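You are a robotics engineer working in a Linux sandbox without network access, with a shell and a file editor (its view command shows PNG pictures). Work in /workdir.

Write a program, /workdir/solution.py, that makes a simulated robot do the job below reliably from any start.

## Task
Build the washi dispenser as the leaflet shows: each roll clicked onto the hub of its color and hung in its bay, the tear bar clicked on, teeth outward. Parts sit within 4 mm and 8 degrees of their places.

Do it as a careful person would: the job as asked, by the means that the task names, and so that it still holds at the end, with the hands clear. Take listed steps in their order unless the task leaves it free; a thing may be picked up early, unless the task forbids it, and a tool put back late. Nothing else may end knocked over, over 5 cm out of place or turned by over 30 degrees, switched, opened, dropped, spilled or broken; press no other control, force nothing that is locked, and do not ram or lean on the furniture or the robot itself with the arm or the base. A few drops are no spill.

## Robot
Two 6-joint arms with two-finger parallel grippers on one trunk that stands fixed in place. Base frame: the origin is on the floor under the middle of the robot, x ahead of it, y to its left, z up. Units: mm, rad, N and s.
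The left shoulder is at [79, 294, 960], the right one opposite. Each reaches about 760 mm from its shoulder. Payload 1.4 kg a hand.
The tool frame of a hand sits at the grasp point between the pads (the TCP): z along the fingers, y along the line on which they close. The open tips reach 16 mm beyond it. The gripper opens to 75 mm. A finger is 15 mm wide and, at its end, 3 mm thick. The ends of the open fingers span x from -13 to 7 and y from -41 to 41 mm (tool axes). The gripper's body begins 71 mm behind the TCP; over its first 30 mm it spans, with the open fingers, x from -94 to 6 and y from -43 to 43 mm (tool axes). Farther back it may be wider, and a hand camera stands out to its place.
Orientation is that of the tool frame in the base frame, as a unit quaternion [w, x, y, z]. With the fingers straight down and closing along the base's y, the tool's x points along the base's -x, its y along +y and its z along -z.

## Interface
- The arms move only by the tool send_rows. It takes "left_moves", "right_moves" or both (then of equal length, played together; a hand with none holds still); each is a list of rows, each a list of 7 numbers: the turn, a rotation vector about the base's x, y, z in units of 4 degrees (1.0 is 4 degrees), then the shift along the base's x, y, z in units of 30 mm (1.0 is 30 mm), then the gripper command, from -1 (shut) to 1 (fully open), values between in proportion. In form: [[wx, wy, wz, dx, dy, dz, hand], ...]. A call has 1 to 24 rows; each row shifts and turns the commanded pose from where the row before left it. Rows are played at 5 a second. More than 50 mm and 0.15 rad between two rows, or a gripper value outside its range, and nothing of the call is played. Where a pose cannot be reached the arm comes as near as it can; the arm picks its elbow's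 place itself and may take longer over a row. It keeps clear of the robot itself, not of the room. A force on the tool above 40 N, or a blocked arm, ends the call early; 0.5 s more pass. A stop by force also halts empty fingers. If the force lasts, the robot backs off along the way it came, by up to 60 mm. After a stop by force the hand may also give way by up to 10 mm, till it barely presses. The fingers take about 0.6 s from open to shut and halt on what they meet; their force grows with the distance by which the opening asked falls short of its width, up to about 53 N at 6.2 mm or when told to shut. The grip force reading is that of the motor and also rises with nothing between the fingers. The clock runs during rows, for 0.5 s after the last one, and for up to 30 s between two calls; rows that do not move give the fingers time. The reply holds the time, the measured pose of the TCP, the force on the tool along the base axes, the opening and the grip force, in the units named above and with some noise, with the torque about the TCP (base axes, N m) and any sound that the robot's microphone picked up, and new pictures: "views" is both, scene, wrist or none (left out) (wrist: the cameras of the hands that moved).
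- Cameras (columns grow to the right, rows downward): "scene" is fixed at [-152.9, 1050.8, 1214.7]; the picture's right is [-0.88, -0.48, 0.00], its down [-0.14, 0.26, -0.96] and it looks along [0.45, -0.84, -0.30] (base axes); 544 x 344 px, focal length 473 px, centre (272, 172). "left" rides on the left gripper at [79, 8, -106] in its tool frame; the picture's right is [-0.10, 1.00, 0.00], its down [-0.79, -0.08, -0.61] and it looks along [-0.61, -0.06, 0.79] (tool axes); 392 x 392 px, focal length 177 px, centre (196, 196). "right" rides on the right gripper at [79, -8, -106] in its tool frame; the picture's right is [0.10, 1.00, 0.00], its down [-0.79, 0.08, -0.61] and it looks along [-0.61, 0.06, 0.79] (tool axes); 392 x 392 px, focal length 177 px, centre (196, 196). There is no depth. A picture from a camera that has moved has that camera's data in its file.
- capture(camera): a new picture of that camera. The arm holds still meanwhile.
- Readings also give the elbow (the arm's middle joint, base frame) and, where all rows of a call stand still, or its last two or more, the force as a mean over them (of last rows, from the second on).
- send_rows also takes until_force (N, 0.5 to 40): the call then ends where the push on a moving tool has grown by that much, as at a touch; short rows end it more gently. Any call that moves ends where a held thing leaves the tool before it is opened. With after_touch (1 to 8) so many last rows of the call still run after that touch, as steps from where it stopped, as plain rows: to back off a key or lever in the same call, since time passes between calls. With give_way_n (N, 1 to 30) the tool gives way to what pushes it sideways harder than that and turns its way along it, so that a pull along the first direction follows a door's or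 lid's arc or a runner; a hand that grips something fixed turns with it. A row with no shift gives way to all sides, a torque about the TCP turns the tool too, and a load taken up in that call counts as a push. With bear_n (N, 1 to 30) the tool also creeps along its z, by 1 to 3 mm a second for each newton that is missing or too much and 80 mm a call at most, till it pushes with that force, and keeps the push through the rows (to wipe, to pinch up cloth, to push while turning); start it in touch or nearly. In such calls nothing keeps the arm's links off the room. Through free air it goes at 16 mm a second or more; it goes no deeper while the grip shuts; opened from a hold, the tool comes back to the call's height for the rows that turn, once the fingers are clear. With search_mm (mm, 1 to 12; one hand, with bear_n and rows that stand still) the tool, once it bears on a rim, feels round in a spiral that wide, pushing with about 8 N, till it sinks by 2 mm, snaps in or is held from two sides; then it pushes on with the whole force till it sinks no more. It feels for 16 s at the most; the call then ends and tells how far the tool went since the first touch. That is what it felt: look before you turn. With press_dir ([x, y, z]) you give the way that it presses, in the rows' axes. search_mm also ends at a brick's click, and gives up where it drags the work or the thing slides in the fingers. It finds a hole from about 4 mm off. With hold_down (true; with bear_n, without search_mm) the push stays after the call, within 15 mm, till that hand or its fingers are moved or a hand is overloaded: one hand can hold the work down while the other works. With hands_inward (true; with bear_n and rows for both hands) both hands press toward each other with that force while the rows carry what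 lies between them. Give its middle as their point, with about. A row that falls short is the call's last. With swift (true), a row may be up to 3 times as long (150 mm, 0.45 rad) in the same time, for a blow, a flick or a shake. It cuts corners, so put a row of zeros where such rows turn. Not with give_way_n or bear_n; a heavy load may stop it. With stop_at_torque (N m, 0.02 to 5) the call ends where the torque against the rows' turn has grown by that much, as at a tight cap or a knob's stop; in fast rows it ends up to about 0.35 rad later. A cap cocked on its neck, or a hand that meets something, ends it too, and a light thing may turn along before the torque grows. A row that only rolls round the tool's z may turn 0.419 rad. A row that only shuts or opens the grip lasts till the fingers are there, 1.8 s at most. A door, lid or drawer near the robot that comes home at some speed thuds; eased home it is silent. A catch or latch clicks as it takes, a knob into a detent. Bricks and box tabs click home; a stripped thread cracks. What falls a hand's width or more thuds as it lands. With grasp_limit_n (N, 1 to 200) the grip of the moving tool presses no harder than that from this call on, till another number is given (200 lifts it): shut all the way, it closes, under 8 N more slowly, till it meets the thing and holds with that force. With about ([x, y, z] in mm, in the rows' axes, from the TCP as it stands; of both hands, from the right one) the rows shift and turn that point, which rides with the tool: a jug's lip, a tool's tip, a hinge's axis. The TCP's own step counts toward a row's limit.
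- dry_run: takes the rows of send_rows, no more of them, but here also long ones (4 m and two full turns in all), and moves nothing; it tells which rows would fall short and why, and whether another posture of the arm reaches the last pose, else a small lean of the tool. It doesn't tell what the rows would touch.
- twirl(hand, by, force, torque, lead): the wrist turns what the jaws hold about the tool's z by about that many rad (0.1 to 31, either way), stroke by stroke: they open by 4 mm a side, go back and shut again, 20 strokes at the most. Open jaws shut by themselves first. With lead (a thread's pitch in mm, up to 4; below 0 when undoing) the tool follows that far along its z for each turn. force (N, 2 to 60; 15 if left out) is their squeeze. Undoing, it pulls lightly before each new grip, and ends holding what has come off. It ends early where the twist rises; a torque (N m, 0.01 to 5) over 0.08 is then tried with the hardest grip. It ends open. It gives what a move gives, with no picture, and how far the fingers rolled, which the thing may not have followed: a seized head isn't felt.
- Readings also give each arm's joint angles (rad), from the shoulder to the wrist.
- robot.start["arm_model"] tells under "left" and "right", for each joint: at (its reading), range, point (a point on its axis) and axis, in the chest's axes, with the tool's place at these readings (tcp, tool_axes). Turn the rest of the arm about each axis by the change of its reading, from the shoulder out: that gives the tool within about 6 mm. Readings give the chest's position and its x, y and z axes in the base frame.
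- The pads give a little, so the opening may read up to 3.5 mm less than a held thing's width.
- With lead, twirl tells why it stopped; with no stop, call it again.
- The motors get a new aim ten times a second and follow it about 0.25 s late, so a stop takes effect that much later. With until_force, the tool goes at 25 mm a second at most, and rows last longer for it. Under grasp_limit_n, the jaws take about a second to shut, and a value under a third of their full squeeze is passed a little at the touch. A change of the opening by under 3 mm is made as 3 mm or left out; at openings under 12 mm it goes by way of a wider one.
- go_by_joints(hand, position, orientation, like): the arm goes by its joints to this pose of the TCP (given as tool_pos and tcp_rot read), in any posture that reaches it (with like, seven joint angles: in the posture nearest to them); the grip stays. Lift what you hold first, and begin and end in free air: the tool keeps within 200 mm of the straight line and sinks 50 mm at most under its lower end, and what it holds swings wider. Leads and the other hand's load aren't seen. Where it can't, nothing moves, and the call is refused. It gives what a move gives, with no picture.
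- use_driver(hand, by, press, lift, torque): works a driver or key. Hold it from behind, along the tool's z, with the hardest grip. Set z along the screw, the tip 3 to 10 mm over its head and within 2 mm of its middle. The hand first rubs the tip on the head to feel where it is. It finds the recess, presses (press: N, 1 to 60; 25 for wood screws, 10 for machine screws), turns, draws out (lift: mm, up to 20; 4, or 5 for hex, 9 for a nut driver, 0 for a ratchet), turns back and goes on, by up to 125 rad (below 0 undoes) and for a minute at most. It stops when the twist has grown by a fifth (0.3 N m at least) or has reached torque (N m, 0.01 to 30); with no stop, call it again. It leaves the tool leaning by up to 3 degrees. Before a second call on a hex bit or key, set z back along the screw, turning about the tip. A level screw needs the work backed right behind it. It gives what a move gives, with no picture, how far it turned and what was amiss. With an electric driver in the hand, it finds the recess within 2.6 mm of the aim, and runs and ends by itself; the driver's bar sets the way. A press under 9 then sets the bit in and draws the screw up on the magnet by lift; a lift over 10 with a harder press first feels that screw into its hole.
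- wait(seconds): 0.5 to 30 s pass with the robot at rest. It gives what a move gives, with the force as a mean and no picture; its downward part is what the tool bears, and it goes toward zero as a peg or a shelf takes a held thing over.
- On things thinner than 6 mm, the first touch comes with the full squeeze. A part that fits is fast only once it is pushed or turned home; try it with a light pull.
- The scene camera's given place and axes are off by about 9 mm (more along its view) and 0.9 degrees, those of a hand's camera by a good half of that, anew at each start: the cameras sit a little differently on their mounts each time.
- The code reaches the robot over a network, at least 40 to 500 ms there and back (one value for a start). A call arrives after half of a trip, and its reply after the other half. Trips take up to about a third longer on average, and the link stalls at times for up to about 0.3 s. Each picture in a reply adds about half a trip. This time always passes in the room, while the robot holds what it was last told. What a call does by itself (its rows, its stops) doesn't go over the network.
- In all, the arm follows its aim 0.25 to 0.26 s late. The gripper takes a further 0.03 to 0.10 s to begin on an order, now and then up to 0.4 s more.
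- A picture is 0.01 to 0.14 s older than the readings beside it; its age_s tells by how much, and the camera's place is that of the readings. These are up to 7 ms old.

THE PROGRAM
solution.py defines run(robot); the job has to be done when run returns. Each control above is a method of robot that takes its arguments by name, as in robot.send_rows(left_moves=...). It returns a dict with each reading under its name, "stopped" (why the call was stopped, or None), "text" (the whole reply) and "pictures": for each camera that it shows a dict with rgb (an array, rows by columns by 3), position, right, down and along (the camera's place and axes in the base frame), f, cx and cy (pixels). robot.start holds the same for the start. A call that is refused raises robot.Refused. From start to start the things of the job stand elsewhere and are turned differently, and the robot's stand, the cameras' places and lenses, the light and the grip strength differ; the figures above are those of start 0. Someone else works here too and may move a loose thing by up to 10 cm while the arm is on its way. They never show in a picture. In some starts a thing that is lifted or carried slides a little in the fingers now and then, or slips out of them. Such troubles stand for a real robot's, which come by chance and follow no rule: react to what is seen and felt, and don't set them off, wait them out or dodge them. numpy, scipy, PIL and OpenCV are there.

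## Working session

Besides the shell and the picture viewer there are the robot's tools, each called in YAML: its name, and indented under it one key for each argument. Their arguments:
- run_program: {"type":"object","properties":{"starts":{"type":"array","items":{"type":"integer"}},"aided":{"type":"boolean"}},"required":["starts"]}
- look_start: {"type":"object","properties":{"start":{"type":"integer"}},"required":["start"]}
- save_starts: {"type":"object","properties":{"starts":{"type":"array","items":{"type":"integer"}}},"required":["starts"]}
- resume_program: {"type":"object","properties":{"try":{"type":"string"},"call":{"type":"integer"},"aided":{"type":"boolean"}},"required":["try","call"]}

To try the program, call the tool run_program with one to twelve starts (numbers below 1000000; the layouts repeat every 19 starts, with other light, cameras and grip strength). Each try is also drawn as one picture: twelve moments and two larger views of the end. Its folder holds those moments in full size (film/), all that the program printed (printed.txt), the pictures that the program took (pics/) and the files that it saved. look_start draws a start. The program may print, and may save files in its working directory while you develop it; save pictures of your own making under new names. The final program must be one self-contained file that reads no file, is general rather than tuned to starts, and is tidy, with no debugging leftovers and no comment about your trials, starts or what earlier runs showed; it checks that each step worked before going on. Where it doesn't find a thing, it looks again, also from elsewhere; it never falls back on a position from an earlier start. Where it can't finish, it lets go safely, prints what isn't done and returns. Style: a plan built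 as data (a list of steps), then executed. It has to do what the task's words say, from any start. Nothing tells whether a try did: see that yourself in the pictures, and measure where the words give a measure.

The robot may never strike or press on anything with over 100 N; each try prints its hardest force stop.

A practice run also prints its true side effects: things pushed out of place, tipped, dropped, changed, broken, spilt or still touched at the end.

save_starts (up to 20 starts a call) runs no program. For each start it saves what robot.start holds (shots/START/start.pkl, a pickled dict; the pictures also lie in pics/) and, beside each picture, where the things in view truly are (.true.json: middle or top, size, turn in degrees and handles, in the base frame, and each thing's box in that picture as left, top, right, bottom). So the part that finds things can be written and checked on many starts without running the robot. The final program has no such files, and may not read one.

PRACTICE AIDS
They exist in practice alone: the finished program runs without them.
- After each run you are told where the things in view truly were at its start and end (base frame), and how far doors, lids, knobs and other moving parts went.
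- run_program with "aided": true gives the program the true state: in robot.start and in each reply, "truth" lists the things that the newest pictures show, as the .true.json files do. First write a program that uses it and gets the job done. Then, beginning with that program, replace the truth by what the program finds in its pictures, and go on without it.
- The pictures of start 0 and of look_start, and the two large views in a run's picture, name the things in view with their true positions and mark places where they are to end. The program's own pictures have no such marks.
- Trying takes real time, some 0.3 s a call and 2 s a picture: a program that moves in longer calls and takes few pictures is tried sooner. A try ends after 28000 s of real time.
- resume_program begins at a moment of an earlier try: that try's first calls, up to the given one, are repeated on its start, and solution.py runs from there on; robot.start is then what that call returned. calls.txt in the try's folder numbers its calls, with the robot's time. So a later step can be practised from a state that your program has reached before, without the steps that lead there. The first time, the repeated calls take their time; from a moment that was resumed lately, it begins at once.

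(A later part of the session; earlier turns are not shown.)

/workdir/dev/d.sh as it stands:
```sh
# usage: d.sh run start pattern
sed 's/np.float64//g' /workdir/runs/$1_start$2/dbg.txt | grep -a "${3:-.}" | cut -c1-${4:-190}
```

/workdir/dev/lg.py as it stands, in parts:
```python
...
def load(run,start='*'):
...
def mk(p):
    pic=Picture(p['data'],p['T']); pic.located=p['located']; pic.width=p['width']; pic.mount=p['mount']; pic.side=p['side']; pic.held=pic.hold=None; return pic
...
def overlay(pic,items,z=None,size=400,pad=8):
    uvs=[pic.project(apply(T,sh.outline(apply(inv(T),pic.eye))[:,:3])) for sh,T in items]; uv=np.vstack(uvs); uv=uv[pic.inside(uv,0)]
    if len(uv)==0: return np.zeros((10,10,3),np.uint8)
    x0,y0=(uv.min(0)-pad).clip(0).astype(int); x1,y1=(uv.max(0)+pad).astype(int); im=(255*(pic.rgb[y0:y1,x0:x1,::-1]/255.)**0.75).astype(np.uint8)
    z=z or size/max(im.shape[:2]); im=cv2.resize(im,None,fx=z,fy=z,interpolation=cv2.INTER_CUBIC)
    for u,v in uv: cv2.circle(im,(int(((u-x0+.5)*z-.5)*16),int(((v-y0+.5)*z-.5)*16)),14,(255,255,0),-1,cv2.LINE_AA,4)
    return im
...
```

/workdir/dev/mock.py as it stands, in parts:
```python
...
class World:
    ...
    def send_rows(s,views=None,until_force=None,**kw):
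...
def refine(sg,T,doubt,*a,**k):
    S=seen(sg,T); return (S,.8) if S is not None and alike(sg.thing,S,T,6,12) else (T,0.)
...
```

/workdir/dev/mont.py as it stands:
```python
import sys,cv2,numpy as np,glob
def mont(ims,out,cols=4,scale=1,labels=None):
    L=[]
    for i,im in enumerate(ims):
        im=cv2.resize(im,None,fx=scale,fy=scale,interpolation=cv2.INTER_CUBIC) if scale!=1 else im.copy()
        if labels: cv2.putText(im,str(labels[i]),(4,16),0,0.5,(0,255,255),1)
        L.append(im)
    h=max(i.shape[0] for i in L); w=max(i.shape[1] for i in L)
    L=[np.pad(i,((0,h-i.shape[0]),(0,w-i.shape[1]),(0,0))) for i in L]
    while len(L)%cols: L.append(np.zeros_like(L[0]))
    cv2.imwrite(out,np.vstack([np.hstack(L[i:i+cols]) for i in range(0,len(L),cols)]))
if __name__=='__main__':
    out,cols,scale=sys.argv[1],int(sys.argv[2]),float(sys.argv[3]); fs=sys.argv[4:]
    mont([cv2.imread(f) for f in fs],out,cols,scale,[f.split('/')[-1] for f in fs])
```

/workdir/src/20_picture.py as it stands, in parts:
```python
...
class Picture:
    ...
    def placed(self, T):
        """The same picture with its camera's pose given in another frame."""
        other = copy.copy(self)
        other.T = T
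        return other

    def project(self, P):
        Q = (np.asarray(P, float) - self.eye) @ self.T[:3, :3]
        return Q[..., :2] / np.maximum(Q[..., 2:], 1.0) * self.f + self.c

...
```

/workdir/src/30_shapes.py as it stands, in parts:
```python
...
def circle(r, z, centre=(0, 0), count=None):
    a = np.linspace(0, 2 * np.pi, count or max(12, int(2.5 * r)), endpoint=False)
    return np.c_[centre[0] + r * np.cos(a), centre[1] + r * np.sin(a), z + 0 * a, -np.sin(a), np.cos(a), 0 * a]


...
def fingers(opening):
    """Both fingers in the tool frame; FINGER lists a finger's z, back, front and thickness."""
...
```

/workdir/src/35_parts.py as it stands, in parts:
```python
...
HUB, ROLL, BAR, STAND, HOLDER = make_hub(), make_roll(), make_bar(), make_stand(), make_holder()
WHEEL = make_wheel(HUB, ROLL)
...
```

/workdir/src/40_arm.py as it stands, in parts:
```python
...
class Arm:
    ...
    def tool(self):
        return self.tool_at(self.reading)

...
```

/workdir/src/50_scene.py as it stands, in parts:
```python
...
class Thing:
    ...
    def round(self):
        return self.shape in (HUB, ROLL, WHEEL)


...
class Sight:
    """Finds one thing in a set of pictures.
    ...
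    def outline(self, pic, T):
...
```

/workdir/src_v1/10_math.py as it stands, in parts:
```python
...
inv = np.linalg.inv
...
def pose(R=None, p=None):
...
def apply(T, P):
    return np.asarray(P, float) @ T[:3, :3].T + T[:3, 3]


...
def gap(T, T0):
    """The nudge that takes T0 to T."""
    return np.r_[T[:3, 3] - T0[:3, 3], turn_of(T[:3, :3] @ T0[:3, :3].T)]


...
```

run_program:
  starts: [1,2,8,10,11,18]

```text
start 1: the program ran to its end; ended at 1231 s after 726 calls; force stops 0; side effects: none; picture: runs/015_start1/film.png
truly, at the start (base frame, mm): dispenser stand middle [536.0, -79.0, 774.0], turned 63.0 degrees; pink hub middle [556.0, 227.0, 764.0], turned -78.0 degrees; yellow hub middle [421.0, 125.0, 762.0], turned -8.0 degrees; green hub middle [574.0, 58.0, 762.0], turned 109.0 degrees; purple hub middle [476.0, 229.0, 763.0], turned -83.0 degrees; pink washi roll middle [390.0, -353.0, 755.0], turned 54.0 degrees; yellow washi roll middle [406.0, -143.0, 755.0], turned 144.0 degrees; green washi roll middle [502.0, -358.0, 755.0], turned -51.0 degrees; purple washi roll middle [489.0, -257.0, 755.0], turned -165.0 degrees; tear bar middle [656.0, -50.0, 752.0], turned -84.0 degrees; blue work mat middle [509.0, -54.0, 744.0], turned -88.0 degrees
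truly, at the end (base frame, mm): dispenser stand middle [397.0, 6.0, 774.0], turned 93.0 degrees; pink hub middle [389.0, -41.0, 788.0], turned -176.0 degrees; purple hub middle [384.0, 52.0, 788.0], turned -177.0 degrees; pink washi roll middle [389.0, -41.0, 788.0], turned -176.0 degrees; yellow washi roll middle [387.0, -9.0, 788.0], turned -177.0 degrees; green washi roll middle [386.0, 21.0, 788.0], turned 3.0 degrees; purple washi roll middle [384.0, 52.0, 788.0], turned 3.0 degrees; tear bar middle [656.0, -50.0, 752.0], turned -84.0 degrees; hub holder middle [543.0, 152.0, 752.0], turned -88.0 degrees; mounting board middle [500.0, -780.0, 901.0], turned -90.0 degrees
Trouble: the green hub does not go in
Trouble: the tear bar is not where it was
Trouble: the tear bar is not where it was
Trouble: the tear bar is not where it was
Trouble: the tear bar is not where it was
Trouble: the tear bar is not where it was
Trouble: the tear bar is not where it was
Trouble: no hand can get at the tear bar
Not done: click the tear bar on; check the dispenser

start 2: the program ran to its end; ended at 1557 s after 904 calls; force stops 0; side effects: none; picture: runs/015_start2/film.png
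truly, at the start (base frame, mm): dispenser stand middle [588.0, 2.0, 774.0], turned 56.0 degrees; pink hub middle [579.0, 290.0, 762.0], turned -50.0 degrees; yellow hub middle [455.0, 128.0, 762.0], turned -65.0 degrees; green hub middle [467.0, 264.0, 762.0], turned -81.0 degrees; purple hub middle [514.0, 137.0, 766.0], turned -91.0 degrees; pink washi roll middle [445.0, -107.0, 755.0], turned -72.0 degrees; yellow washi roll middle [507.0, -138.0, 755.0], turned 87.0 degrees; green washi roll middle [405.0, -242.0, 755.0], turned 40.0 degrees; purple washi roll middle [400.0, -12.0, 755.0], turned 168.0 degrees; tear bar middle [662.0, -195.0, 752.0], turned -95.0 degrees; mounting board middle [500.0, -680.0, 901.0], turned -90.0 degrees
truly, at the end (base frame, mm): dispenser stand middle [498.0, -13.0, 774.0], turned 116.0 degrees; pink hub middle [509.0, -58.0, 788.0], turned 26.0 degrees; yellow hub middle [496.0, -31.0, 788.0], turned 27.0 degrees; green hub middle [482.0, -3.0, 788.0], turned 26.0 degrees; purple hub middle [468.0, 25.0, 788.0], turned 28.0 degrees; pink washi roll middle [509.0, -58.0, 788.0], turned -154.0 degrees; yellow washi roll middle [496.0, -31.0, 788.0], turned 27.0 degrees; green washi roll middle [482.0, -3.0, 788.0], turned -154.0 degrees; purple washi roll middle [468.0, 25.0, 788.0], turned -153.0 degrees; tear bar middle [537.0, 7.0, 785.0], turned 116.0 degrees; mounting board middle [500.0, -680.0, 901.0], turned -90.0 degrees; hub holder middle [555.0, 176.0, 752.0], turned -91.0 degrees; cats drawer middle [524.0, -763.0, 770.0], slid to 0.0 (shut 0.0, open 302.0)
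truly, parts that move: cats drawer slides from 0 (shut) to 302 (open) mm: 0 at the start, 0 to 0 on the way, 0 at the end
Trouble: the pink roll on its hub does not go in
Trouble: the pink roll on its hub does not go in
Trouble: the pink roll on its hub does not go in
Trouble: the pink roll on its hub does not show between the fingers
Trouble: the pink roll on its hub does not go in
Trouble: the pink roll on its hub does not go in
Trouble: the yellow roll is not where it was
The dispenser is built.

start 8: the program ran to its end; ended at 1545 s after 973 calls; force stops 0; side effects: none; picture: runs/015_start8/film.png
truly, at the start (base frame, mm): dispenser stand middle [519.0, -79.0, 774.0], turned 76.0 degrees; pink hub middle [419.0, 132.0, 763.0], turned -2.0 degrees; yellow hub middle [378.0, 204.0, 762.0], turned -134.0 degrees; green hub middle [450.0, 268.0, 762.0], turned -171.0 degrees; purple hub middle [340.0, 80.0, 762.0], turned 31.0 degrees; pink washi roll middle [364.0, -243.0, 755.0], turned -14.0 degrees; yellow washi roll middle [383.0, -81.0, 755.0], turned 65.0 degrees; green washi roll middle [350.0, -362.0, 755.0], turned 71.0 degrees; purple washi roll middle [490.0, -254.0, 755.0], turned -88.0 degrees; tear bar middle [589.0, -256.0, 752.0], turned -83.0 degrees; hub holder middle [496.0, 152.0, 752.0], turned -89.0 degrees; blue work mat middle [461.0, -53.0, 744.0], turned -89.0 degrees
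truly, at the end (base frame, mm): dispenser stand middle [519.0, -80.0, 774.0], turned 76.0 degrees; pink hub middle [497.0, -123.0, 788.0], turned -14.0 degrees; yellow hub middle [506.0, -93.0, 788.0], turned -14.0 degrees; green hub middle [513.0, -63.0, 788.0], turned -13.0 degrees; purple hub middle [439.0, 5.0, 762.0], turned 1.0 degrees; pink washi roll middle [497.0, -123.0, 788.0], turned 165.0 degrees; yellow washi roll middle [506.0, -93.0, 788.0], turned -14.0 degrees; green washi roll middle [513.0, -63.0, 788.0], turned -13.0 degrees; purple washi roll middle [439.0, 5.0, 763.0], turned 46.0 degrees; tear bar middle [589.0, -256.0, 752.0], turned -83.0 degrees; mounting board middle [450.0, -730.0, 901.0], turned -90.0 degrees; hub holder middle [496.0, 152.0, 752.0], turned -89.0 degrees; blue work mat middle [461.0, -54.0, 744.0], turned -89.0 degrees
Trouble: the pink roll on its hub does not go in
Trouble: the yellow hub does not go in
Trouble: the yellow hub does not go in
Trouble: the yellow hub does not go in
Trouble: the purple roll on its hub does not go in
Trouble: the purple roll on its hub does not go in
Trouble: the purple roll on its hub does not go in
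Trouble: the purple roll on its hub does not go in
Trouble: the purple roll on its hub does not go in
Trouble: the purple roll on its hub does not go in
Trouble: the purple roll on its hub does not go in
Not done: hang the purple roll in its bay; click the tear bar on; check the dispenser

start 10: the program ran to its end; ended at 2038 s after 920 calls; force stops 0; side effects: none; picture: runs/015_start10/film.png
truly, at the start (base frame, mm): dispenser stand middle [526.0, 32.0, 774.0], turned -155.0 degrees; pink hub middle [388.0, 366.0, 762.0], turned 45.0 degrees; yellow hub middle [354.0, 213.0, 762.0], turned 42.0 degrees; green hub middle [529.0, 377.0, 762.0], turned 140.0 degrees; purple hub middle [339.0, 90.0, 762.0], turned 136.0 degrees; pink washi roll middle [490.0, -211.0, 755.0], turned -89.0 degrees; yellow washi roll middle [334.0, -164.0, 755.0], turned 57.0 degrees; green washi roll middle [428.0, -278.0, 755.0], turned 140.0 degrees; purple washi roll middle [326.0, 6.0, 755.0], turned 152.0 degrees; tear bar middle [602.0, -144.0, 752.0], turned 90.0 degrees; mounting board middle [450.0, -630.0, 901.0], turned -90.0 degrees; blue work mat middle [455.0, 49.0, 744.0], turned -89.0 degrees; hub holder middle [491.0, 254.0, 752.0], turned -89.0 degrees; cats drawer middle [474.0, -713.0, 770.0], slid to 0.0 (shut 0.0, open 302.0); glue tin middle [650.0, -630.0, 909.0], turned 180.0 degrees
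truly, at the end (base frame, mm): dispenser stand middle [479.0, 1.0, 774.0], turned 159.0 degrees; pink hub middle [514.0, -37.0, 803.0], turned -114.0 degrees; yellow hub middle [354.0, 213.0, 762.0], turned 42.0 degrees; green hub middle [529.0, 377.0, 762.0], turned 140.0 degrees; purple hub middle [339.0, 90.0, 762.0], turned 136.0 degrees; pink washi roll middle [514.0, -37.0, 803.0], turned 66.0 degrees; yellow washi roll middle [334.0, -164.0, 755.0], turned 57.0 degrees; green washi roll middle [428.0, -278.0, 755.0], turned 140.0 degrees; purple washi roll middle [326.0, 6.0, 755.0], turned 152.0 degrees; tear bar middle [602.0, -144.0, 752.0], turned 90.0 degrees; mounting board middle [450.0, -630.0, 901.0], turned -90.0 degrees; hub holder middle [491.0, 255.0, 752.0], turned -89.0 degrees; cats drawer middle [474.0, -713.0, 770.0], slid to 0.0 (shut 0.0, open 302.0); glue tin middle [650.0, -630.0, 909.0], turned 180.0 degrees
truly, parts that move: cats drawer slides from 0 (shut) to 302 (open) mm: 0 at the start, 0 to 0 on the way, 0 at the end
Trouble: the pink roll on its hub does not go in
Trouble: the pink roll on its hub does not go in
Trouble: cannot find the pink roll on its hub
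Trouble: cannot find the pink roll on its hub
Trouble: cannot find the pink roll on its hub
Trouble: cannot find the pink roll on its hub
Trouble: cannot find the pink roll on its hub
Trouble: cannot find the pink roll on its hub
Trouble: cannot find the pink roll on its hub
Trouble: cannot find the pink roll on its hub
Not done: find the parts; stand the pink hub in the holder; click the pink roll onto its hub; hang the pink roll in its bay; stand the yellow hub in the holder; click the yellow roll onto its hub; hang the yellow roll in its bay; stand the green hub in the holder; click the green roll onto its hub; hang the green roll in its bay; stand the purple hub in the holder; click the purple roll onto its hub; hang the purple roll in its bay; click the tear bar on; check the dispenser

start 11: the program ran to its end; ended at 1608 s after 986 calls; force stops 0; side effects: none; picture: runs/015_start11/film.png
truly, at the start (base frame, mm): dispenser stand middle [423.0, 72.0, 774.0], turned -167.0 degrees; pink hub middle [465.0, 362.0, 762.0], turned 98.0 degrees; yellow hub middle [346.0, 178.0, 762.0], turned 66.0 degrees; green hub middle [383.0, 354.0, 762.0], turned 90.0 degrees; purple hub middle [553.0, 163.0, 762.0], turned 129.0 degrees; pink washi roll middle [553.0, -205.0, 755.0], turned -62.0 degrees; yellow washi roll middle [329.0, -93.0, 755.0], turned -21.0 degrees; green washi roll middle [341.0, -261.0, 755.0], turned 173.0 degrees; purple washi roll middle [424.0, -182.0, 755.0], turned -64.0 degrees; tear bar middle [589.0, -86.0, 752.0], turned 99.0 degrees; blue work mat middle [454.0, 46.0, 744.0], turned -91.0 degrees; hub holder middle [499.0, 250.0, 752.0], turned -91.0 degrees
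truly, at the end (base frame, mm): dispenser stand middle [409.0, 56.0, 774.0], turned 179.0 degrees; pink hub middle [455.0, 45.0, 788.0], turned 88.0 degrees; yellow hub middle [424.0, 46.0, 788.0], turned -92.0 degrees; green hub middle [393.0, 47.0, 788.0], turned -91.0 degrees; purple hub middle [362.0, 48.0, 788.0], turned 88.0 degrees; pink washi roll middle [455.0, 45.0, 788.0], turned -90.0 degrees; yellow washi roll middle [424.0, 46.0, 788.0], turned 88.0 degrees; green washi roll middle [393.0, 47.0, 788.0], turned 89.0 degrees; purple washi roll middle [362.0, 48.0, 788.0], turned 88.0 degrees; tear bar middle [410.0, 100.0, 785.0], turned 178.0 degrees; mounting board middle [450.0, -630.0, 901.0], turned -90.0 degrees; hub holder middle [499.0, 250.0, 752.0], turned -91.0 degrees; cats drawer middle [474.0, -713.0, 770.0], slid to 0.0 (shut 0.0, open 302.0); blue work mat middle [455.0, 46.0, 744.0], turned -91.0 degrees
truly, parts that move: cats drawer slides from 0 (shut) to 302 (open) mm: 0 at the start, 0 to 0 on the way, 0 at the end
Trouble: the pink roll on its hub does not go in
Trouble: the pink roll on its hub does not go in
Trouble: the pink roll on its hub does not go in
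Trouble: the pink roll on its hub does not go in
Trouble: the pink roll on its hub does not go in
Trouble: the yellow roll on its hub does not go in
Trouble: the green roll on its hub does not go in
The dispenser is built.

start 18: the program ran to its end; ended at 1581 s after 842 calls; force stops 0; side effects: none; picture: runs/015_start18/film.png
truly, at the start (base frame, mm): dispenser stand middle [461.0, 59.0, 774.0], turned 12.0 degrees; pink hub middle [490.0, 172.0, 766.0], turned -91.0 degrees; yellow hub middle [341.0, 194.0, 762.0], turned 29.0 degrees; green hub middle [505.0, 318.0, 762.0], turned -124.0 degrees; purple hub middle [412.0, 290.0, 763.0], turned -77.0 degrees; pink washi roll middle [463.0, -184.0, 755.0], turned 16.0 degrees; yellow washi roll middle [278.0, 64.0, 755.0], turned 174.0 degrees; green washi roll middle [402.0, -322.0, 755.0], turned -175.0 degrees; purple washi roll middle [419.0, -65.0, 755.0], turned -147.0 degrees; tear bar middle [556.0, -162.0, 752.0], turned 84.0 degrees; hub holder middle [451.0, 213.0, 752.0], turned -91.0 degrees; mounting board middle [400.0, -680.0, 901.0], turned -90.0 degrees; blue work mat middle [408.0, 8.0, 744.0], turned -91.0 degrees; glue tin middle [600.0, -680.0, 909.0], turned 180.0 degrees; cats drawer middle [424.0, -763.0, 770.0], slid to 0.0 (shut 0.0, open 302.0)
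truly, at the end (base frame, mm): dispenser stand middle [428.0, 45.0, 774.0], turned -18.0 degrees; pink hub middle [387.0, 69.0, 788.0], turned -108.0 degrees; yellow hub middle [417.0, 60.0, 788.0], turned -108.0 degrees; green hub middle [446.0, 50.0, 788.0], turned -109.0 degrees; purple hub middle [475.0, 40.0, 788.0], turned 73.0 degrees; pink washi roll middle [387.0, 69.0, 788.0], turned 72.0 degrees; yellow washi roll middle [417.0, 60.0, 788.0], turned -108.0 degrees; green washi roll middle [447.0, 50.0, 788.0], turned -109.0 degrees; purple washi roll middle [475.0, 40.0, 788.0], turned -107.0 degrees; tear bar middle [414.0, 4.0, 785.0], turned -18.0 degrees; mounting board middle [400.0, -680.0, 901.0], turned -90.0 degrees; hub holder middle [451.0, 213.0, 752.0], turned -91.0 degrees; glue tin middle [600.0, -680.0, 909.0], turned 180.0 degrees; cats drawer middle [424.0, -763.0, 770.0], slid to 0.0 (shut 0.0, open 302.0)
truly, parts that move: cats drawer slides from 0 (shut) to 302 (open) mm: 0 at the start, 0 to 0 on the way, 0 at the end
Trouble: the right hand was stopped on its way: row 17 (row 17: the arm would meet the robot's body; short by 23.0 mm and 0.0 rad)
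Trouble: the right hand was stopped on its way: row 23 (row 23: the arm would meet the robot's body; short by 28.0 mm and 0.0 rad)
Trouble: the right hand was stopped on its way: row 1 (row 1: the arm would meet the robot's body; short by 20.0 mm and 0.0 rad)
Trouble: the right hand was stopped on its way: row 2 (row 2: the arm would meet the robot's body; short by 5.0 mm and 0.0 rad)
Trouble: the green hub does not go in
Trouble: the purple roll on its hub does not show between the fingers
Trouble: the right hand was stopped on its way: row 21 (row 21: the arm would meet the robot's body; short by 8.0 mm and 0.035 rad)
Trouble: the right hand was stopped on its way: row 17 (row 17: the arm would meet the robot's body; short by 19.0 mm and 0.052 rad)
Trouble: the right hand was stopped on its way: row 10 (row 10: the arm would meet the robot's body; short by 14.0 mm and 0.0 rad)
Trouble: the purple roll on its hub does not go in
Trouble: the right hand was stopped on its way: row 14 (row 14: the arm would meet the robot's body; short by 6.0 mm and 0.0 rad)
The dispenser is built.
```

```bash
cd /workdir; cut -c1-330 tmp/mock1.txt | grep -v "^ \|^$" | awk '{print}' | head -50
```

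```text
5 100 OK 509 38s st0 ['c86 slide pink hub', 'c337 drop purple hub 155', 'c420 slide purple hub'] {'the left hand was stopped on its way: the held thing left the tool': 1}
6 101 OK 477 33s st0 ['c150 slide yellow hub', 'c276 move green roll', 'c392 move tear bar']
7 102 OK 504 73s st0 ['c66 drop pink roll 90', 'c79 move yellow roll', 'c195 slide yellow roll', 'c372 slide purple hub', 'c411 move tear bar'] {'the left hand was stopped on its way: the held thing left the tool': 1} ['c70 hand-pink roll -2']
8 103 OK 509 75s st0 ['c110 move green hub', 'c202 slide yellow roll', 'c362 drop purple hub 0', 'c393 move stand', 'c431 slide purple hub'] {'the left hand was stopped on its way: the held thing left the tool': 1}
9 104 OK 532 46s st0 ['c49 move green hub', 'c66 slide pink roll', 'c242 drop green hub 75', 'c332 move purple roll'] {'the left hand was stopped on its way: the held thing left the tool': 1}
10 105 OK 552 44s st1 ['c74 move green hub', 'c88 slide pink roll', 'c119 move purple hub', 'c291 slide green roll', 'c447 drop purple hub 0'] {'the left hand was stopped on its way: the held thing left the tool': 1}
11 106 OK 520 43s st0 ['c66 slide pink roll', 'c227 move green roll', 'c250 move purple roll', 'c362 slide purple hub', 'c459 drop tear bar '] {'the right hand was stopped on its way: the held thing left the tool': 1}
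12 107 OK 481 45s st0 ['c70 move green hub', 'c337 move stand', 'c385 drop purple hub 0', 'c409 slide purple hub'] {'the right hand was stopped on its way: the held thing left the tool': 1}
13 108 OK 498 40s st0 ['c109 move stand', 'c209 slide yellow hub', 'c263 move purple hub', 'c335 slide green hub'] {'the stand is not where it was': 1}
14 109 OK 534 45s st0 ['c40 drop pink hub 18', 'c169 move purple hub', 'c454 slide purple hub', 'c460 move stand'] {'the left hand was stopped on its way: the held thing left the tool': 1, 'the stand is not where it was': 1}
15 110 OK 507 30s st0 ['c107 slide pink hub', 'c238 move green hub']
16 111 OK 500 35s st0 ['c57 move green roll', 'c314 slide green hub', 'c320 move purple hub']
17 112 OK 441 29s st0 ['c249 slide green roll', 'c347 slide purple roll', 'c378 move tear bar']
18 113 OK 499 36s st0 ['c66 slide pink roll', 'c158 slide yellow roll', 'c285 move green roll', 'c377 move stand', 'c456 drop tear bar '] {'the right hand was stopped on its way: the held thing left the tool': 1}
0 114 OK 494 35s st1 ['c60 slide pink hub', 'c92 slide pink roll', 'c431 move stand'] ['c439 hand-pink hub -7', 'c454 load-stand -4', 'c441 hand-stand -3', 'c441 hand-yellow hub -4']
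1 115 OK 546 31s st1 ['c171 move yellow roll', 'c207 slide yellow roll', 'c373 move purple roll']
2 116 OK 567 33s st1 ['c66 slide pink hub', 'c152 move tear bar', 'c341 drop green roll 0', 'c384 slide green hub'] {'the left hand was stopped on its way: the held thing left the tool': 1}
3 117 OK 538 33s st0 ['c108 move stand', 'c231 slide yellow hub', 'c231 slide yellow hub', 'c439 drop purple roll 0'] {'the stand is not where it was': 1, 'the left hand was stopped on its way: the held thing left the tool': 1}
4 118 OK 508 35s st0 ['c67 drop pink roll 0', 'c183 slide yellow roll', 'c329 move tear bar', 'c353 move purple roll', 'c437 slide purple hub'] {'the left hand was stopped on its way: the held thing left the tool': 1, 'the yellow roll has slid too far in the fingers': 1}
5 119 OK 495 36s st1 ['c155 drop yellow hub 18', 'c204 move stand', 'c406 slide purple roll', 'c443 slide purple hub'] {'the left hand was stopped on its way: the held thing left the tool': 1, 'the stand is not where it was': 1}
6 120 OK 544 43s st0 ['c138 move stand', 'c221 drop yellow roll 90', 'c302 move purple hub', 'c363 slide green hub'] {'the pink roll on its hub does not hang in its bay': 1, 'the right hand was stopped on its way: the held thing left the tool': 1} ['c139 pink hub let go 24 high']
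7 121 OK 493 41s st0 ['c49 move green hub', 'c88 drop pink roll 90', 'c112 slide pink roll', 'c312 move purple roll'] {'the left hand was stopped on its way: the held thing left the tool': 1} ['c92 hand-pink roll -3']
8 122 OK 581 38s st0 ['c88 drop pink roll 0', 'c113 move stand', 'c396 slide green hub', 'c396 slide green hub'] {'the left hand was stopped on its way: the held thing left the tool': 1, 'the fingers did not close on the pink roll on its hub': 1, 'the stand is not where it was': 1} ['c155 load-stand -2', 'c139 hand-pink hub -5',
9 123 OK 494 32s st0 ['c103 move purple roll', 'c158 drop yellow roll 0', 'c246 slide green hub', 'c408 slide purple hub'] {'the left hand was stopped on its way: the held thing left the tool': 1}
10 124 OK 540 35s st1 ['c278 move purple roll', 'c309 move purple hub', 'c411 slide purple roll', 'c411 drop purple roll 0'] {'the left hand was stopped on its way: the held thing left the tool': 1}
11 125 OK 537 34s st0 ['c69 slide pink roll', 'c82 drop pink roll 0', 'c105 move yellow hub', 'c414 move purple roll'] {'the pink roll does not go in': 1, 'the right hand was stopped on its way: the held thing left the tool': 1}
12 126 OK 509 39s st0 ['c41 slide pink hub', 'c97 move stand', 'c404 drop purple roll 0'] {'the stand is not where it was': 1, 'the right hand was stopped on its way: the held thing left the tool': 1}
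13 127 OK 442 33s st0 ['c178 slide yellow hub', 'c411 move stand'] {'the stand is not where it was': 1}
14 128 OK 474 44s st0 ['c152 slide yellow hub', 'c208 move green hub']
15 129 OK 533 46s st0 ['c56 move yellow hub', 'c252 slide green hub', 'c355 move purple roll', 'c467 drop tear bar '] {'the right hand was stopped on its way: the held thing left the tool': 1}
16 130 OK 501 32s st0 ['c182 slide yellow roll', 'c203 move green hub', 'c331 move tear bar', 'c397 drop purple roll 0'] {'the left hand was stopped on its way: the held thing left the tool': 1}
17 131 OK 489 34s st1 ['c202 slide yellow hub', 'c246 slide green hub', 'c410 move stand'] {'the stand is not where it was': 1}
18 132 OK 513 38s st0 ['c158 slide yellow roll', 'c188 move green roll', 'c256 drop green roll 90', 'c278 slide green roll'] {'the left hand was stopped on its way: the held thing left the tool': 1} ['c260 hand-green roll -2']
0 133 OK 470 30s st1 ['c26 move yellow hub', 'c153 drop yellow hub 18', 'c266 slide green hub'] {'the left hand was stopped on its way: the held thing left the tool': 1}
1 134 OK 584 36s st1 ['c93 slide pink roll', 'c301 slide green roll', 'c343 drop green hub 165', 'c403 move stand'] {'the left hand was stopped on its way: the held thing left the tool': 1}
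2 135 FAIL 470 32s st3 ['c37 drop stand ', 'c109 slide pink roll', 'c444 move purple hub'] {'the left hand was stopped on its way: the held thing left the tool': 1, 'no hand can get at the purple hub': 7}
3 136 OK 542 40s st0 ['c108 slide pink hub', 'c123 move yellow hub', 'c198 move yellow roll', 'c278 slide green hub', 'c278 drop green hub 155'] {'the left hand was stopped on its way: the held thing left the tool': 1}
4 137 OK 468 33s st0 ['c66 slide pink roll', 'c66 drop pink roll 90', 'c88 move purple roll', 'c260 slide green hub'] {'the right hand was stopped on its way: the held thing left the tool': 1} ['c70 hand-pink roll -3']
5 138 OK 539 38s st2 ['c189 slide yellow roll', 'c417 slide purple hub', 'c425 move stand'] {'the stand is not where it was': 1}
6 139 OK 541 41s st0 ['c44 slide pink hub', 'c128 slide pink hub', 'c179 move green roll', 'c226 drop yellow hub 15', 'c398 move tear bar'] {'the left hand was stopped on its way: the held thing left the tool': 1}
```

```bash
cd /workdir; for s in 2 8 11; do echo == $s; sh dev/d.sh 015 $s | grep -B12 -m1 "TROUBLE" | grep -v "confirm\|travel"| cut -c1-150; sh dev/d.sh 015 $s goal | grep "on its" | cut -c1-130 | head -4; done
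```

```text
== 2
c160 above True [-1.79  1.86  6.97 -0.27 -0.31  0.61]
c166 feel pink roll on its hub [-5.53  1.25 30.75] [-0.15 -0.04 -0.27  0.01 -0.03 -0.2 ] 0.62 17.9
c166 above True [ 0.68 -0.86  0.85 -0.1  -0.15 -0.03]
c172 lower 30 [-0.17 -0.46 30.96  0.27 -0.31  0.1 ] [1.3 1.6 1.3]
c173 lower 25 [-0.26 -0.27 26.57  0.27 -0.31  0.1 ] [-1.2  0.1  0.2]
c174 lower 20 [ 0.05 -0.4  21.49  0.42 -0.39  0.  ] [ 0.9 -0.2  0.5]
c175 lower 15 [ 0.46  0.09 18.19  0.4  -0.4   0.11] [1.1 1.3 3.5]
c176 lower 10 [ 0.07 -0.11 17.09  0.4  -0.4   0.11] [1.6 1.4 9.7]
c177 wriggle 1.5 [ 0.05  0.38 17.21  0.55 -0.48  0.02] [-0.5  0.   9.2]
c178 wriggle 2.5 [ 0.36  0.38 17.2   0.53 -0.37  0.02] [ 0.9  1.5 10.5]
c179 wriggle 3.5 [ 0.47  0.37 17.    0.61 -0.24  0.04] [ 1.1  1.1 11.2]
c180 TROUBLE the pink roll on its hub does not go in
c157 goal pink roll on its hub -1.2 [-46.5  10.   46. ] tool z [ 0.23  0.11 -0.97]
c183 goal pink roll on its hub -0.99 [-46.5  10.   46. ] tool z [ 0.23  0.11 -0.97]
c208 goal pink roll on its hub -1.01 [-46.5  10.   46. ] tool z [ 0.22  0.11 -0.97]
c237 goal pink roll on its hub -1.17 [-46.5  10.   46. ] tool z [ 0.23  0.11 -0.97]
== 8
c144 above True [-1.11  1.29  7.09  0.24 -0.17  0.64]
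c150 feel pink roll on its hub [-1.18  0.1  25.52] [-0.08 -0.01 -0.04 -0.   -0.   -0.03] 0.78 17.8
c150 above True [-0.41 -0.43 -0.58 -0.03  0.44 -0.06]
c151 lower 30 [-0.98 -1.19 28.62 -0.06  0.31 -0.1 ] [ 5.3  2.9 -0.1]
c152 lower 25 [-0.01 -1.15 24.5   0.04  0.19 -0.1 ] [ 3.7  1.  -0.2]
c153 lower 20 [ 0.21 -0.3  21.79  0.03  0.19  0.02] [6.3 2.  4.9]
c154 lower 15 [-0.23 -0.12 20.57  0.25  0.05  0.02] [4.8 1.9 9.7]
c155 wriggle 1.5 [-0.28 -1.1  20.77  0.46 -0.1  -0.22] [3.9 1.8 8.4]
c156 wriggle 2.5 [-0.9   0.21 20.51  0.51  0.24  0.01] [-2.  -1.2  8.7]
c157 wriggle 3.5 [-0.59 -0.28 20.64  0.52  0.35 -0.11] [4.1 1.  8.7]
c158 TROUBLE the pink roll on its hub does not go in
c141 goal pink roll on its hub -2.11 [-46.5  10.   46. ] tool z [-0.    0.01 -1.  ]
c161 goal pink roll on its hub -2.15 [-46.5  10.   48. ] tool z [-0.    0.01 -1.  ]
c381 goal yellow roll on its hub -2.41 [-15.5  10.   50. ] tool z [ 0.25 -0.07 -0.97]
c532 goal green roll on its hub -2.35 [15.5 10.  50. ] tool z [ 0.25 -0.07 -0.97]
== 11
c170 above True [ 0.97 -1.22  6.48  0.3  -0.87  0.09]
c175 feel pink roll on its hub [-1.58  0.14 24.97] [ 0.02  0.04 -0.17 -0.15  0.    0.22] 0.67 18.2
c175 above True [ 0.56  0.53 -0.56  0.19  0.18 -0.38]
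c176 lower 30 [ 0.67 -0.29 30.83  0.06  0.17 -0.42] [-1.9 -1.8 -0.8]
c177 lower 25 [ 0.42 -0.63 24.96 -0.03  0.24 -0.33] [ 2.5  3.7 -0.2]
c178 lower 20 [ 0.71  0.72 21.91 -0.02  0.07 -0.26] [2.  2.8 0.3]
c179 lower 15 [ 0.33  0.87 17.91 -0.02  0.07 -0.26] [6.5 5.6 4.9]
c180 lower 10 [ 0.51  0.16 16.58  0.14 -0.09 -0.29] [-4.3 -3.2  5.9]
c181 wriggle 1.5 [ 0.62  0.29 16.51  0.22  0.17 -0.42] [-3.7 -2.6  6.2]
c182 wriggle 2.5 [ 0.5   0.28 16.49  0.38  0.18 -0.43] [3.3 1.6 9. ]
c183 wriggle 3.5 [ 0.39  0.37 16.57  0.45  0.1  -0.44] [-4.4 -3.1  5.1]
c184 TROUBLE the pink roll on its hub does not go in
c167 goal pink roll on its hub -2.76 [-46.5  10.   50. ] tool z [-0.    0.26 -0.96]
c187 goal pink roll on its hub -3.25 [-46.5  10.   50. ] tool z [-0.01  0.26 -0.96]
c212 goal pink roll on its hub -3.27 [-46.5  10.   50. ] tool z [-0.01  0.26 -0.96]
c307 goal pink roll on its hub -2.96 [-46.5  10.   50. ] tool z [-0.    0.26 -0.97]
```

```bash
cd /workdir; cat > tmp/t2.py <<'EOF'
exec(open('/workdir/dev/lg.py').read())
def feels(run,s):
    log,P=load(run,s); out=[]; i=-1
    for n,kw,r in log:
        if n=='note:pic': i+=1
        if n=='note:feel': out.append((i,kw))
    return log,P,out
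if __name__=='__main__':
  ims=[]
  for run_,s,calls in ((15,8,(144,150)),(15,11,(170,175)),(15,2,(160,166)),(13,0,(318,324)),(15,10,range(100,200))):
    log,P,F=feels(run_,s); n=0
    for i,kw in F:
        p=P[i]
        if p['call'] in calls and 'on its' in kw['shape'] and abs(kw['hold'][1,2])>.9 and n<2:
            n+=1
            pic=mk(p); th=Thing('w',kw['shape'].split()[0],WHEEL); st=dict(p['things'])['stand']
            sg=Sight(th,[pic.placed(pic.mount)],[(STAND,inv(pic.tool)@st)])
            T,q=sg.refine(kw['hold'],np.array([1,2,1,.05,.05,.05]))
            print(s,p['call'],p['side'],'hold',kw['hold'][:3,3],kw['hold'][:3,2],'loose',T[:3,3],T[:3,2],round(q,2),'mount',(gap(p['mount'],pose(p=[79,8 if p['side']=='left' else -8,-106])))[:3])
            if n==2: ims.append(overlay(pic,[(WHEEL,pic.tool@kw['hold']),(fingers(round(pic.width)),pic.tool)][:1],size=380,pad=25))
  mont(ims,'/workdir/tmp/a.png',3)
EOF
python3 tmp/t2.py
```

```text
8 144 right hold [-1.1   0.11 25.56] [0.01 1.   0.01] loose [-1.15  0.11 25.44] [0.01 1.   0.01] 0.78 mount [-2.72  1.11  1.74]
8 150 right hold [-1.18  0.1  25.52] [0.01 1.   0.01] loose [-1.29  0.11 25.36] [0.01 1.   0.01] 0.78 mount [-2.72  1.11  1.74]
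11 170 right hold [-1.6   0.1  25.14] [0.01 1.   0.02] loose [-1.73  0.63 25.02] [ 0.05  1.   -0.  ] 0.72 mount [-6.71 -3.3   1.82]
11 175 right hold [-1.58  0.14 24.97] [0.01 1.   0.01] loose [-1.66  0.6  24.9 ] [0.04 1.   0.  ] 0.71 mount [-6.71 -3.3   1.82]
2 160 right hold [-5.37  1.29 31.02] [ 0.03  1.   -0.  ] loose [-5.17  1.33 30.98] [0.07 1.   0.  ] 0.69 mount [ 8.35 -6.9  -4.11]
2 166 right hold [-5.53  1.25 30.75] [ 0.04  1.   -0.  ] loose [-5.27  1.27 30.72] [0.07 1.   0.01] 0.68 mount [ 8.35 -6.9  -4.11]
0 318 right hold [-0.43 -0.12 26.5 ] [ 0.   -1.    0.01] loose [-0.19 -0.15 26.44] [ 0.   -1.    0.01] 0.74 mount [ 5.32  0.37 -8.03]
0 324 right hold [-0.83 -0.12 26.37] [ 0.   -1.    0.01] loose [-0.81 -0.18 26.22] [ 0.01 -1.    0.01] 0.76 mount [ 5.32  0.37 -8.03]
10 168 right hold [-0.65  0.36 25.98] [0.01 1.   0.01] loose [-0.73  0.55 26.08] [0.03 1.   0.01] 0.66 mount [-0.37  0.62  3.33]
10 171 right hold [-5.48  0.43 34.52] [0.06 1.   0.04] loose [-5.51  0.46 34.37] [0.07 1.   0.04] 0.68 mount [-0.37  0.62  3.33]
```

View /workdir/tmp/a.png

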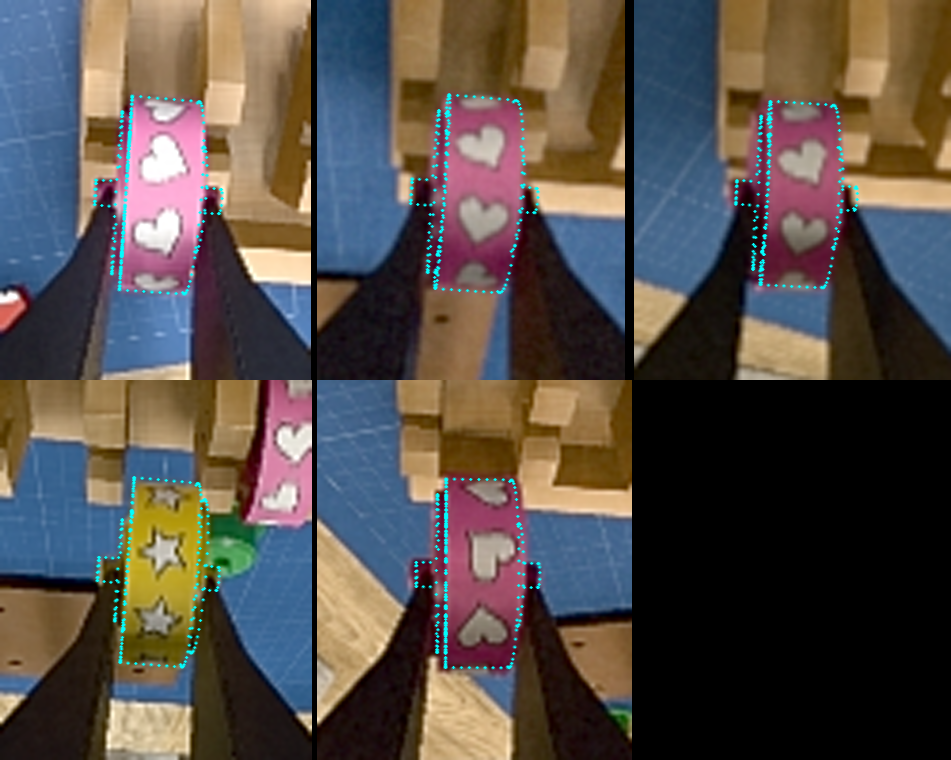

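```bash
cd /workdir; cat > tmp/t3.py <<'EOF'
__name__='x'; exec(open('/workdir/tmp/t2.py').read())
ims=[]
for run_,s,calls in ((15,8,(150,)),(15,2,range(140,170)),(15,10,(168,))):
    log,P,F=feels(run_,s); n=0
    for i,kw in F:
        p=P[i]
        if p['call'] in calls and 'on its' in kw['shape'] and abs(kw['hold'][1,2])>.9 and n<1:
            n+=1; pic=mk(p); H=kw['hold'] if s!=2 else pose(kw['hold'][:3,:3],[-1,0,26]); print(s,p['call'],kw['hold'][:3,3])
            th=Thing('w','pink',WHEEL); sg=Sight(th,[pic.placed(pic.mount)],[]); 
            T,q=sg.refine(H,np.array([1,.2,1,.01,.05,.01])); print(T[:3,3],q)
            u,v=pic.project(apply(pic.tool,T[:3,3])).astype(int); z=7; x0,y0=u-30,v-38
            im=cv2.resize((255*(pic.rgb[y0:y0+76,x0:x0+60,::-1]/255.)**.6).astype(np.uint8),None,fx=z,fy=z,interpolation=cv2.INTER_CUBIC); im2=im.copy()
            for uu,vv in pic.project(apply(pic.tool@T,sg.outline(sg.pics[0],T)[:,:3])): cv2.circle(im2,(int(((uu-x0+.5)*z-.5)*16),int(((vv-y0+.5)*z-.5)*16)),20,(255,255,0),-1,cv2.LINE_AA,4)
            ims.append(np.vstack([im,im2]))
mont(ims,'/workdir/tmp/a.png',3)
EOF
python3 tmp/t3.py
```

```text
8 150 [-1.18  0.1  25.52]
[-1.29  0.11 25.35] 0.779620231254531
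2 157 [-6.17  1.37 30.24]
[-1.72  0.45 25.02] 0.5492473145024341
10 168 [-0.65  0.36 25.98]
[-0.73  0.47 26.13] 0.6471912184105464
```

View /workdir/tmp/a.png

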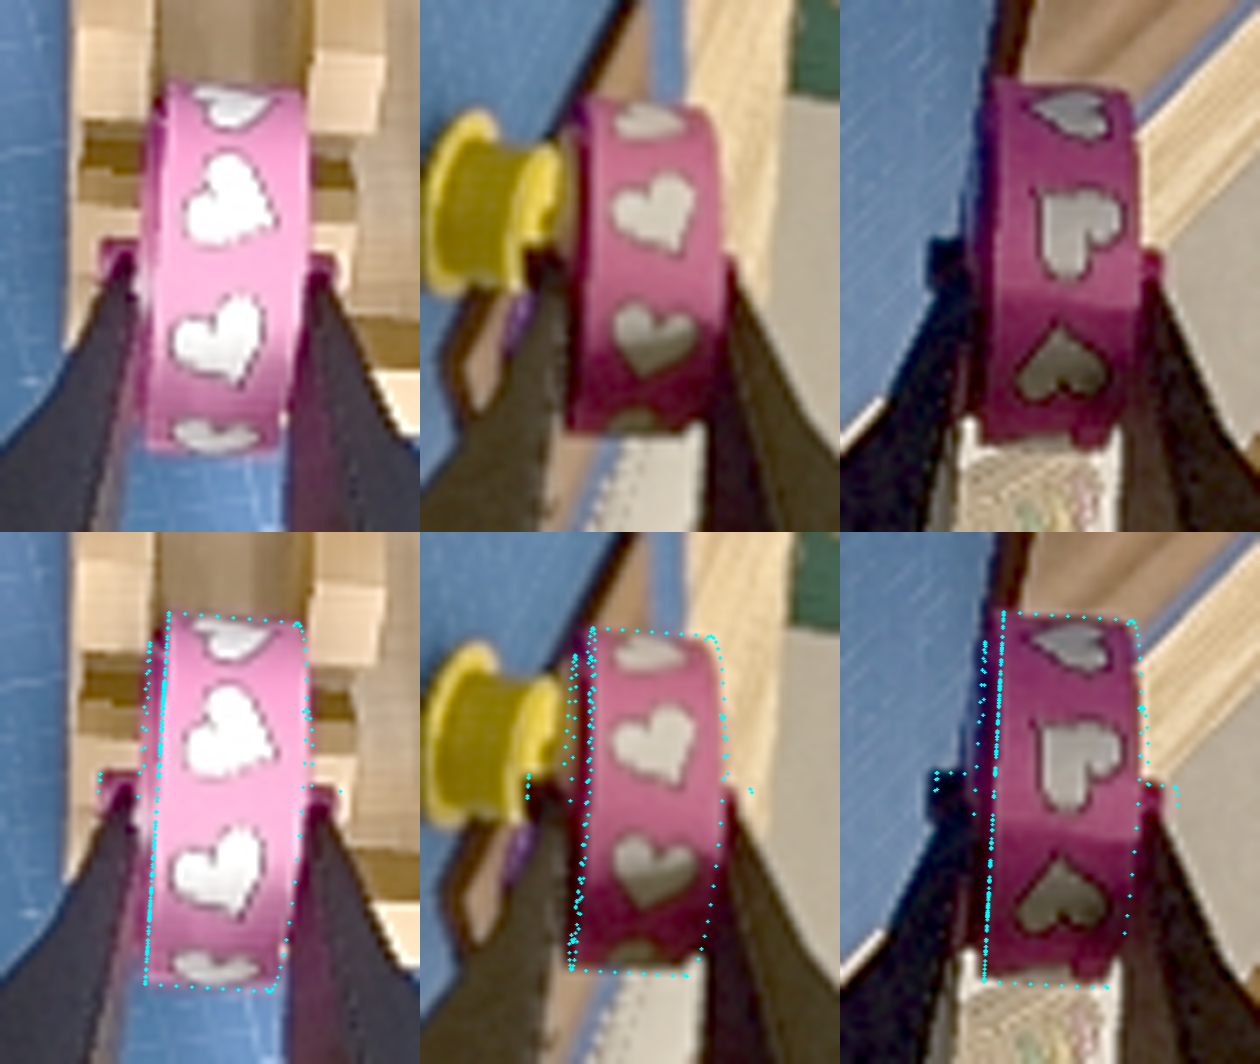

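```bash
cd /workdir; sh dev/d.sh 015 8 | sed -n '/STEP stand the yellow hub/,/STEP click the yellow/p' | grep -v "travel\|ready\|choose\|stand room\|confirm holder" | cut -c1-150 | head -60
```

```text
c182 STEP stand the yellow hub in the holder 299.0
c188 search yellow hub [-76.98 259.05  14.5 ] [-0.  0.  1.] 0.89
c190 confirm yellow hub [-76.78 258.87  14.5 ] moved [ 0.2  -0.18  0.    0.   -0.    0.  ] 0.87
c194 at grip [-0.48 -0.25 -0.18  0.11 -0.06  0.04] [-1.92  0.47  0.84]
c195 closed 27.3 28.2 51.2 [-2.33  0.73  1.25]
c197 feel yellow hub [ 0.11 -0.1  12.22] [ 0.02 -0.1   0.37  0.03 -0.03 -0.  ] 0.81 27.3
c197 goal yellow hub -0.46 [ 40. -40.  18.] tool z [-0.05 -0.17 -0.98]
c200 feel yellow hub [ 0.11 -0.06 12.12] [-0.    0.04 -0.1  -0.16 -0.16  0.03] 0.82 27.3
c200 above True [-0.19  0.69  9.87  0.03 -0.27  0.06]
c206 feel yellow hub [ 0.04 -0.05 12.27] [-0.07  0.01  0.16 -0.01  0.11  0.  ] 0.82 27.3
c206 above True [-0.65 -1.02 -1.28  0.03  0.08 -0.04]
c210 lower 5 [-0.04 -0.01  6.76  0.03 -0.09 -0.  ] [-0.5  0.6  1.1]
c211 lower 1 [-0.23 -0.11  4.77 -0.04 -0.   -0.01] [ 2.3 -0.7  5.9]
c212 wriggle 1.5 [-0.03  0.11  4.7   0.23  0.07  0.23] [ 2.2 -0.4  4.9]
c213 wriggle 2.5 [-0.13  0.23  4.84  0.35 -0.27  0.25] [ 2.5 -0.8  5.4]
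c214 wriggle 3.5 [ 0.58  0.71  4.68  0.54 -0.13  0.32] [ 1.7 -0.9  5.1]
c215 TROUBLE the yellow hub does not go in
c218 STEP stand the yellow hub in the holder 388.8
c218 goal yellow hub -0.46 [ 40. -40.  18.] tool z [-0.05 -0.17 -0.98]
c220 feel yellow hub [ 0.06 -0.01 12.15] [ 0.02  0.04 -0.13  0.03 -0.16 -0.01] 0.84 27.3
c220 above True [ 0.02 -0.75  9.11  0.33 -0.11  0.2 ]
c226 feel yellow hub [ 0.   -0.06 12.28] [-0.06 -0.05  0.13  0.06  0.03 -0.01] 0.84 27.3
c226 above True [-0.68  0.74 -0.76  0.47  0.11  0.49]
c232 lower 5 [ 0.44 -0.27  6.27 -0.04  0.2  -0.27] [-1.6 -0.2  0.5]
c233 lower 1 [ 0.45 -0.27  5.06 -0.04  0.2  -0.27] [1.3 0.1 5.3]
c234 wriggle 1.5 [ 0.65  0.03  5.    0.16  0.35 -0.04] [ 0.8 -0.9  6.9]
c235 wriggle 2.5 [ 0.86  0.23  5.21  0.32  0.33 -0.04] [ 2.5 -1.8  5. ]
c236 wriggle 3.5 [0.96 0.73 5.18 0.38 0.1  0.13] [ 1.7 -1.   5.5]
c237 TROUBLE the yellow hub does not go in
c240 STEP stand the yellow hub in the holder 416.6
c240 goal yellow hub -0.44 [ 40. -40.  18.] tool z [ 0.15 -0.09 -0.98]
c242 feel yellow hub [ 0.13 -0.04 12.04] [ 0.13  0.02 -0.23  0.01 -0.03 -0.  ] 0.86 27.3
c242 above True [-0.06 -1.45  8.52 -0.21  0.15 -0.36]
c247 feel yellow hub [ 0.07 -0.07 12.16] [-0.06 -0.03  0.12  0.09 -0.02 -0.02] 0.87 27.3
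c247 above True [ 0.56  0.14 -0.24 -0.03 -0.11  0.24]
c248 lower 5 [ 0.91 -0.35  6.02 -0.06 -0.18  0.08] [ 0.  -0.4  1.3]
c249 lower 1 [ 0.53  0.25  4.65 -0.03 -0.07  0.08] [ 0.3 -0.4  6.6]
c250 wriggle 1.5 [ 0.63  0.25  4.73  0.04 -0.21  0.2 ] [2.5 0.  5.1]
c251 wriggle 2.5 [ 0.94  0.94  4.5   0.22 -0.37  0.32] [ 1.9 -1.3  6.4]
c252 lower -2 [ 0.74  1.24  3.81  0.23 -0.36  0.35] [ 1.9 -0.2 12.1]
c253 wriggle 1.5 [ 0.54 -0.12  3.65  0.19 -0.12  0.23] [ 1.3  0.5 12.3]
c254 wriggle 2.5 [1.16 0.74 3.83 0.39 0.18 0.12] [ 1.7 -0.7 12.2]
c255 wriggle 3.5 [ 1.15  0.68  3.95  0.64 -0.25  0.12] [ 3.2 -0.8 10.8]
c256 TROUBLE the yellow hub does not go in
c259 STEP stand the yellow hub in the holder 450.8
c259 rest yellow hub 2.96 [-80.  240.   14.5]
c261 feel yellow hub [ 0.11 -0.09 12.16] [ 0.05 -0.02  0.    0.03  0.19 -0.  ] 0.82 27.3
c264 lower 8 [ 0.37  0.53  7.22 -0.06  0.14  0.1 ] [-0.5 -0.3  1.3]
c265 lower 3 [-0.2   0.57  3.31 -0.06  0.14  0.1 ] [-0.4  0.   1. ]
c266 lower -1 [-0.97  0.7  -0.5  -0.06  0.14  0.1 ] [-0.4  0.   7.1]
c272 search yellow hub [-80.99 239.52  14.5 ] [-0.  0.  1.] 0.89
c276 search yellow hub [-80.99 239.5   14.5 ] [-0.  0.  1.] 0.9
c278 confirm yellow hub [-80.86 239.27  14.5 ] moved [ 0.13 -0.22  0.    0.   -0.    0.  ] 0.85
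c282 at grip [ 0.05  0.16 -0.16 -0.19  0.03 -0.07] [-0.45 -0.7   1.04]
c283 closed 27.3 28.2 51.3 [-0.24 -0.46  0.58]
c285 feel yellow hub [-0.45 -0.06 11.47] [-0.38 -0.06 -0.04  0.05 -0.04 -0.01] 0.84 27.3
c285 goal yellow hub -0.78 [ 40. -40.  18.] tool z [-0.04 -0.17 -0.99]
c288 feel yellow hub [-0.45 -0.08 11.39] [ 0.   -0.02 -0.08 -0.02 -0.13  0.  ] 0.85 27.3
c288 above True [-0.55 -0.6   8.69 -0.02  0.02  0.13]
c294 feel yellow hub [-0.46 -0.04 11.42] [-0.    0.04  0.03 -0.11  0.02  0.02] 0.85 27.3
```

```bash
cd /workdir; sed -n '209,212p' runs/015_start8/calls.txt | cut -c1-200; sed -n '152,154p' runs/015_start8/calls.txt | cut -c1-200; cat > solution.py <<'EOF'
import numpy as np
def run(robot):
    side='left' if robot.start['left_width']<40 else 'right'
    print(robot.start[side+'_tool_pos'], robot.start['time_s'])
    r=robot.send_rows(**{side+'_moves':[[0,0,0,0,0,0,-1]]*3},bear_n=6,search_mm=4,press_dir=[0,0,-1],views='none')
    print({k:v for k,v in r.items() if k not in ('text','pictures') and 'joint' not in k and 'chest' not in k and 'elbow' not in k and not k.startswith('right' if side=='left' else 'left')})
    r=robot.send_rows(**{side+'_moves':[[0,0,0,0,0,0,-1]]*3},views='none')
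    print(r[side+'_tool_pos'],r[side+'_wrist_force'],r['time_s'])
EOF
```

```text
209 371.9 s send_rows
210 372.9 s send_rows
211 373.9 s send_rows
212 377.3 s send_rows
152 283.9 s send_rows
153 285.1 s send_rows
154 286.3 s send_rows
```

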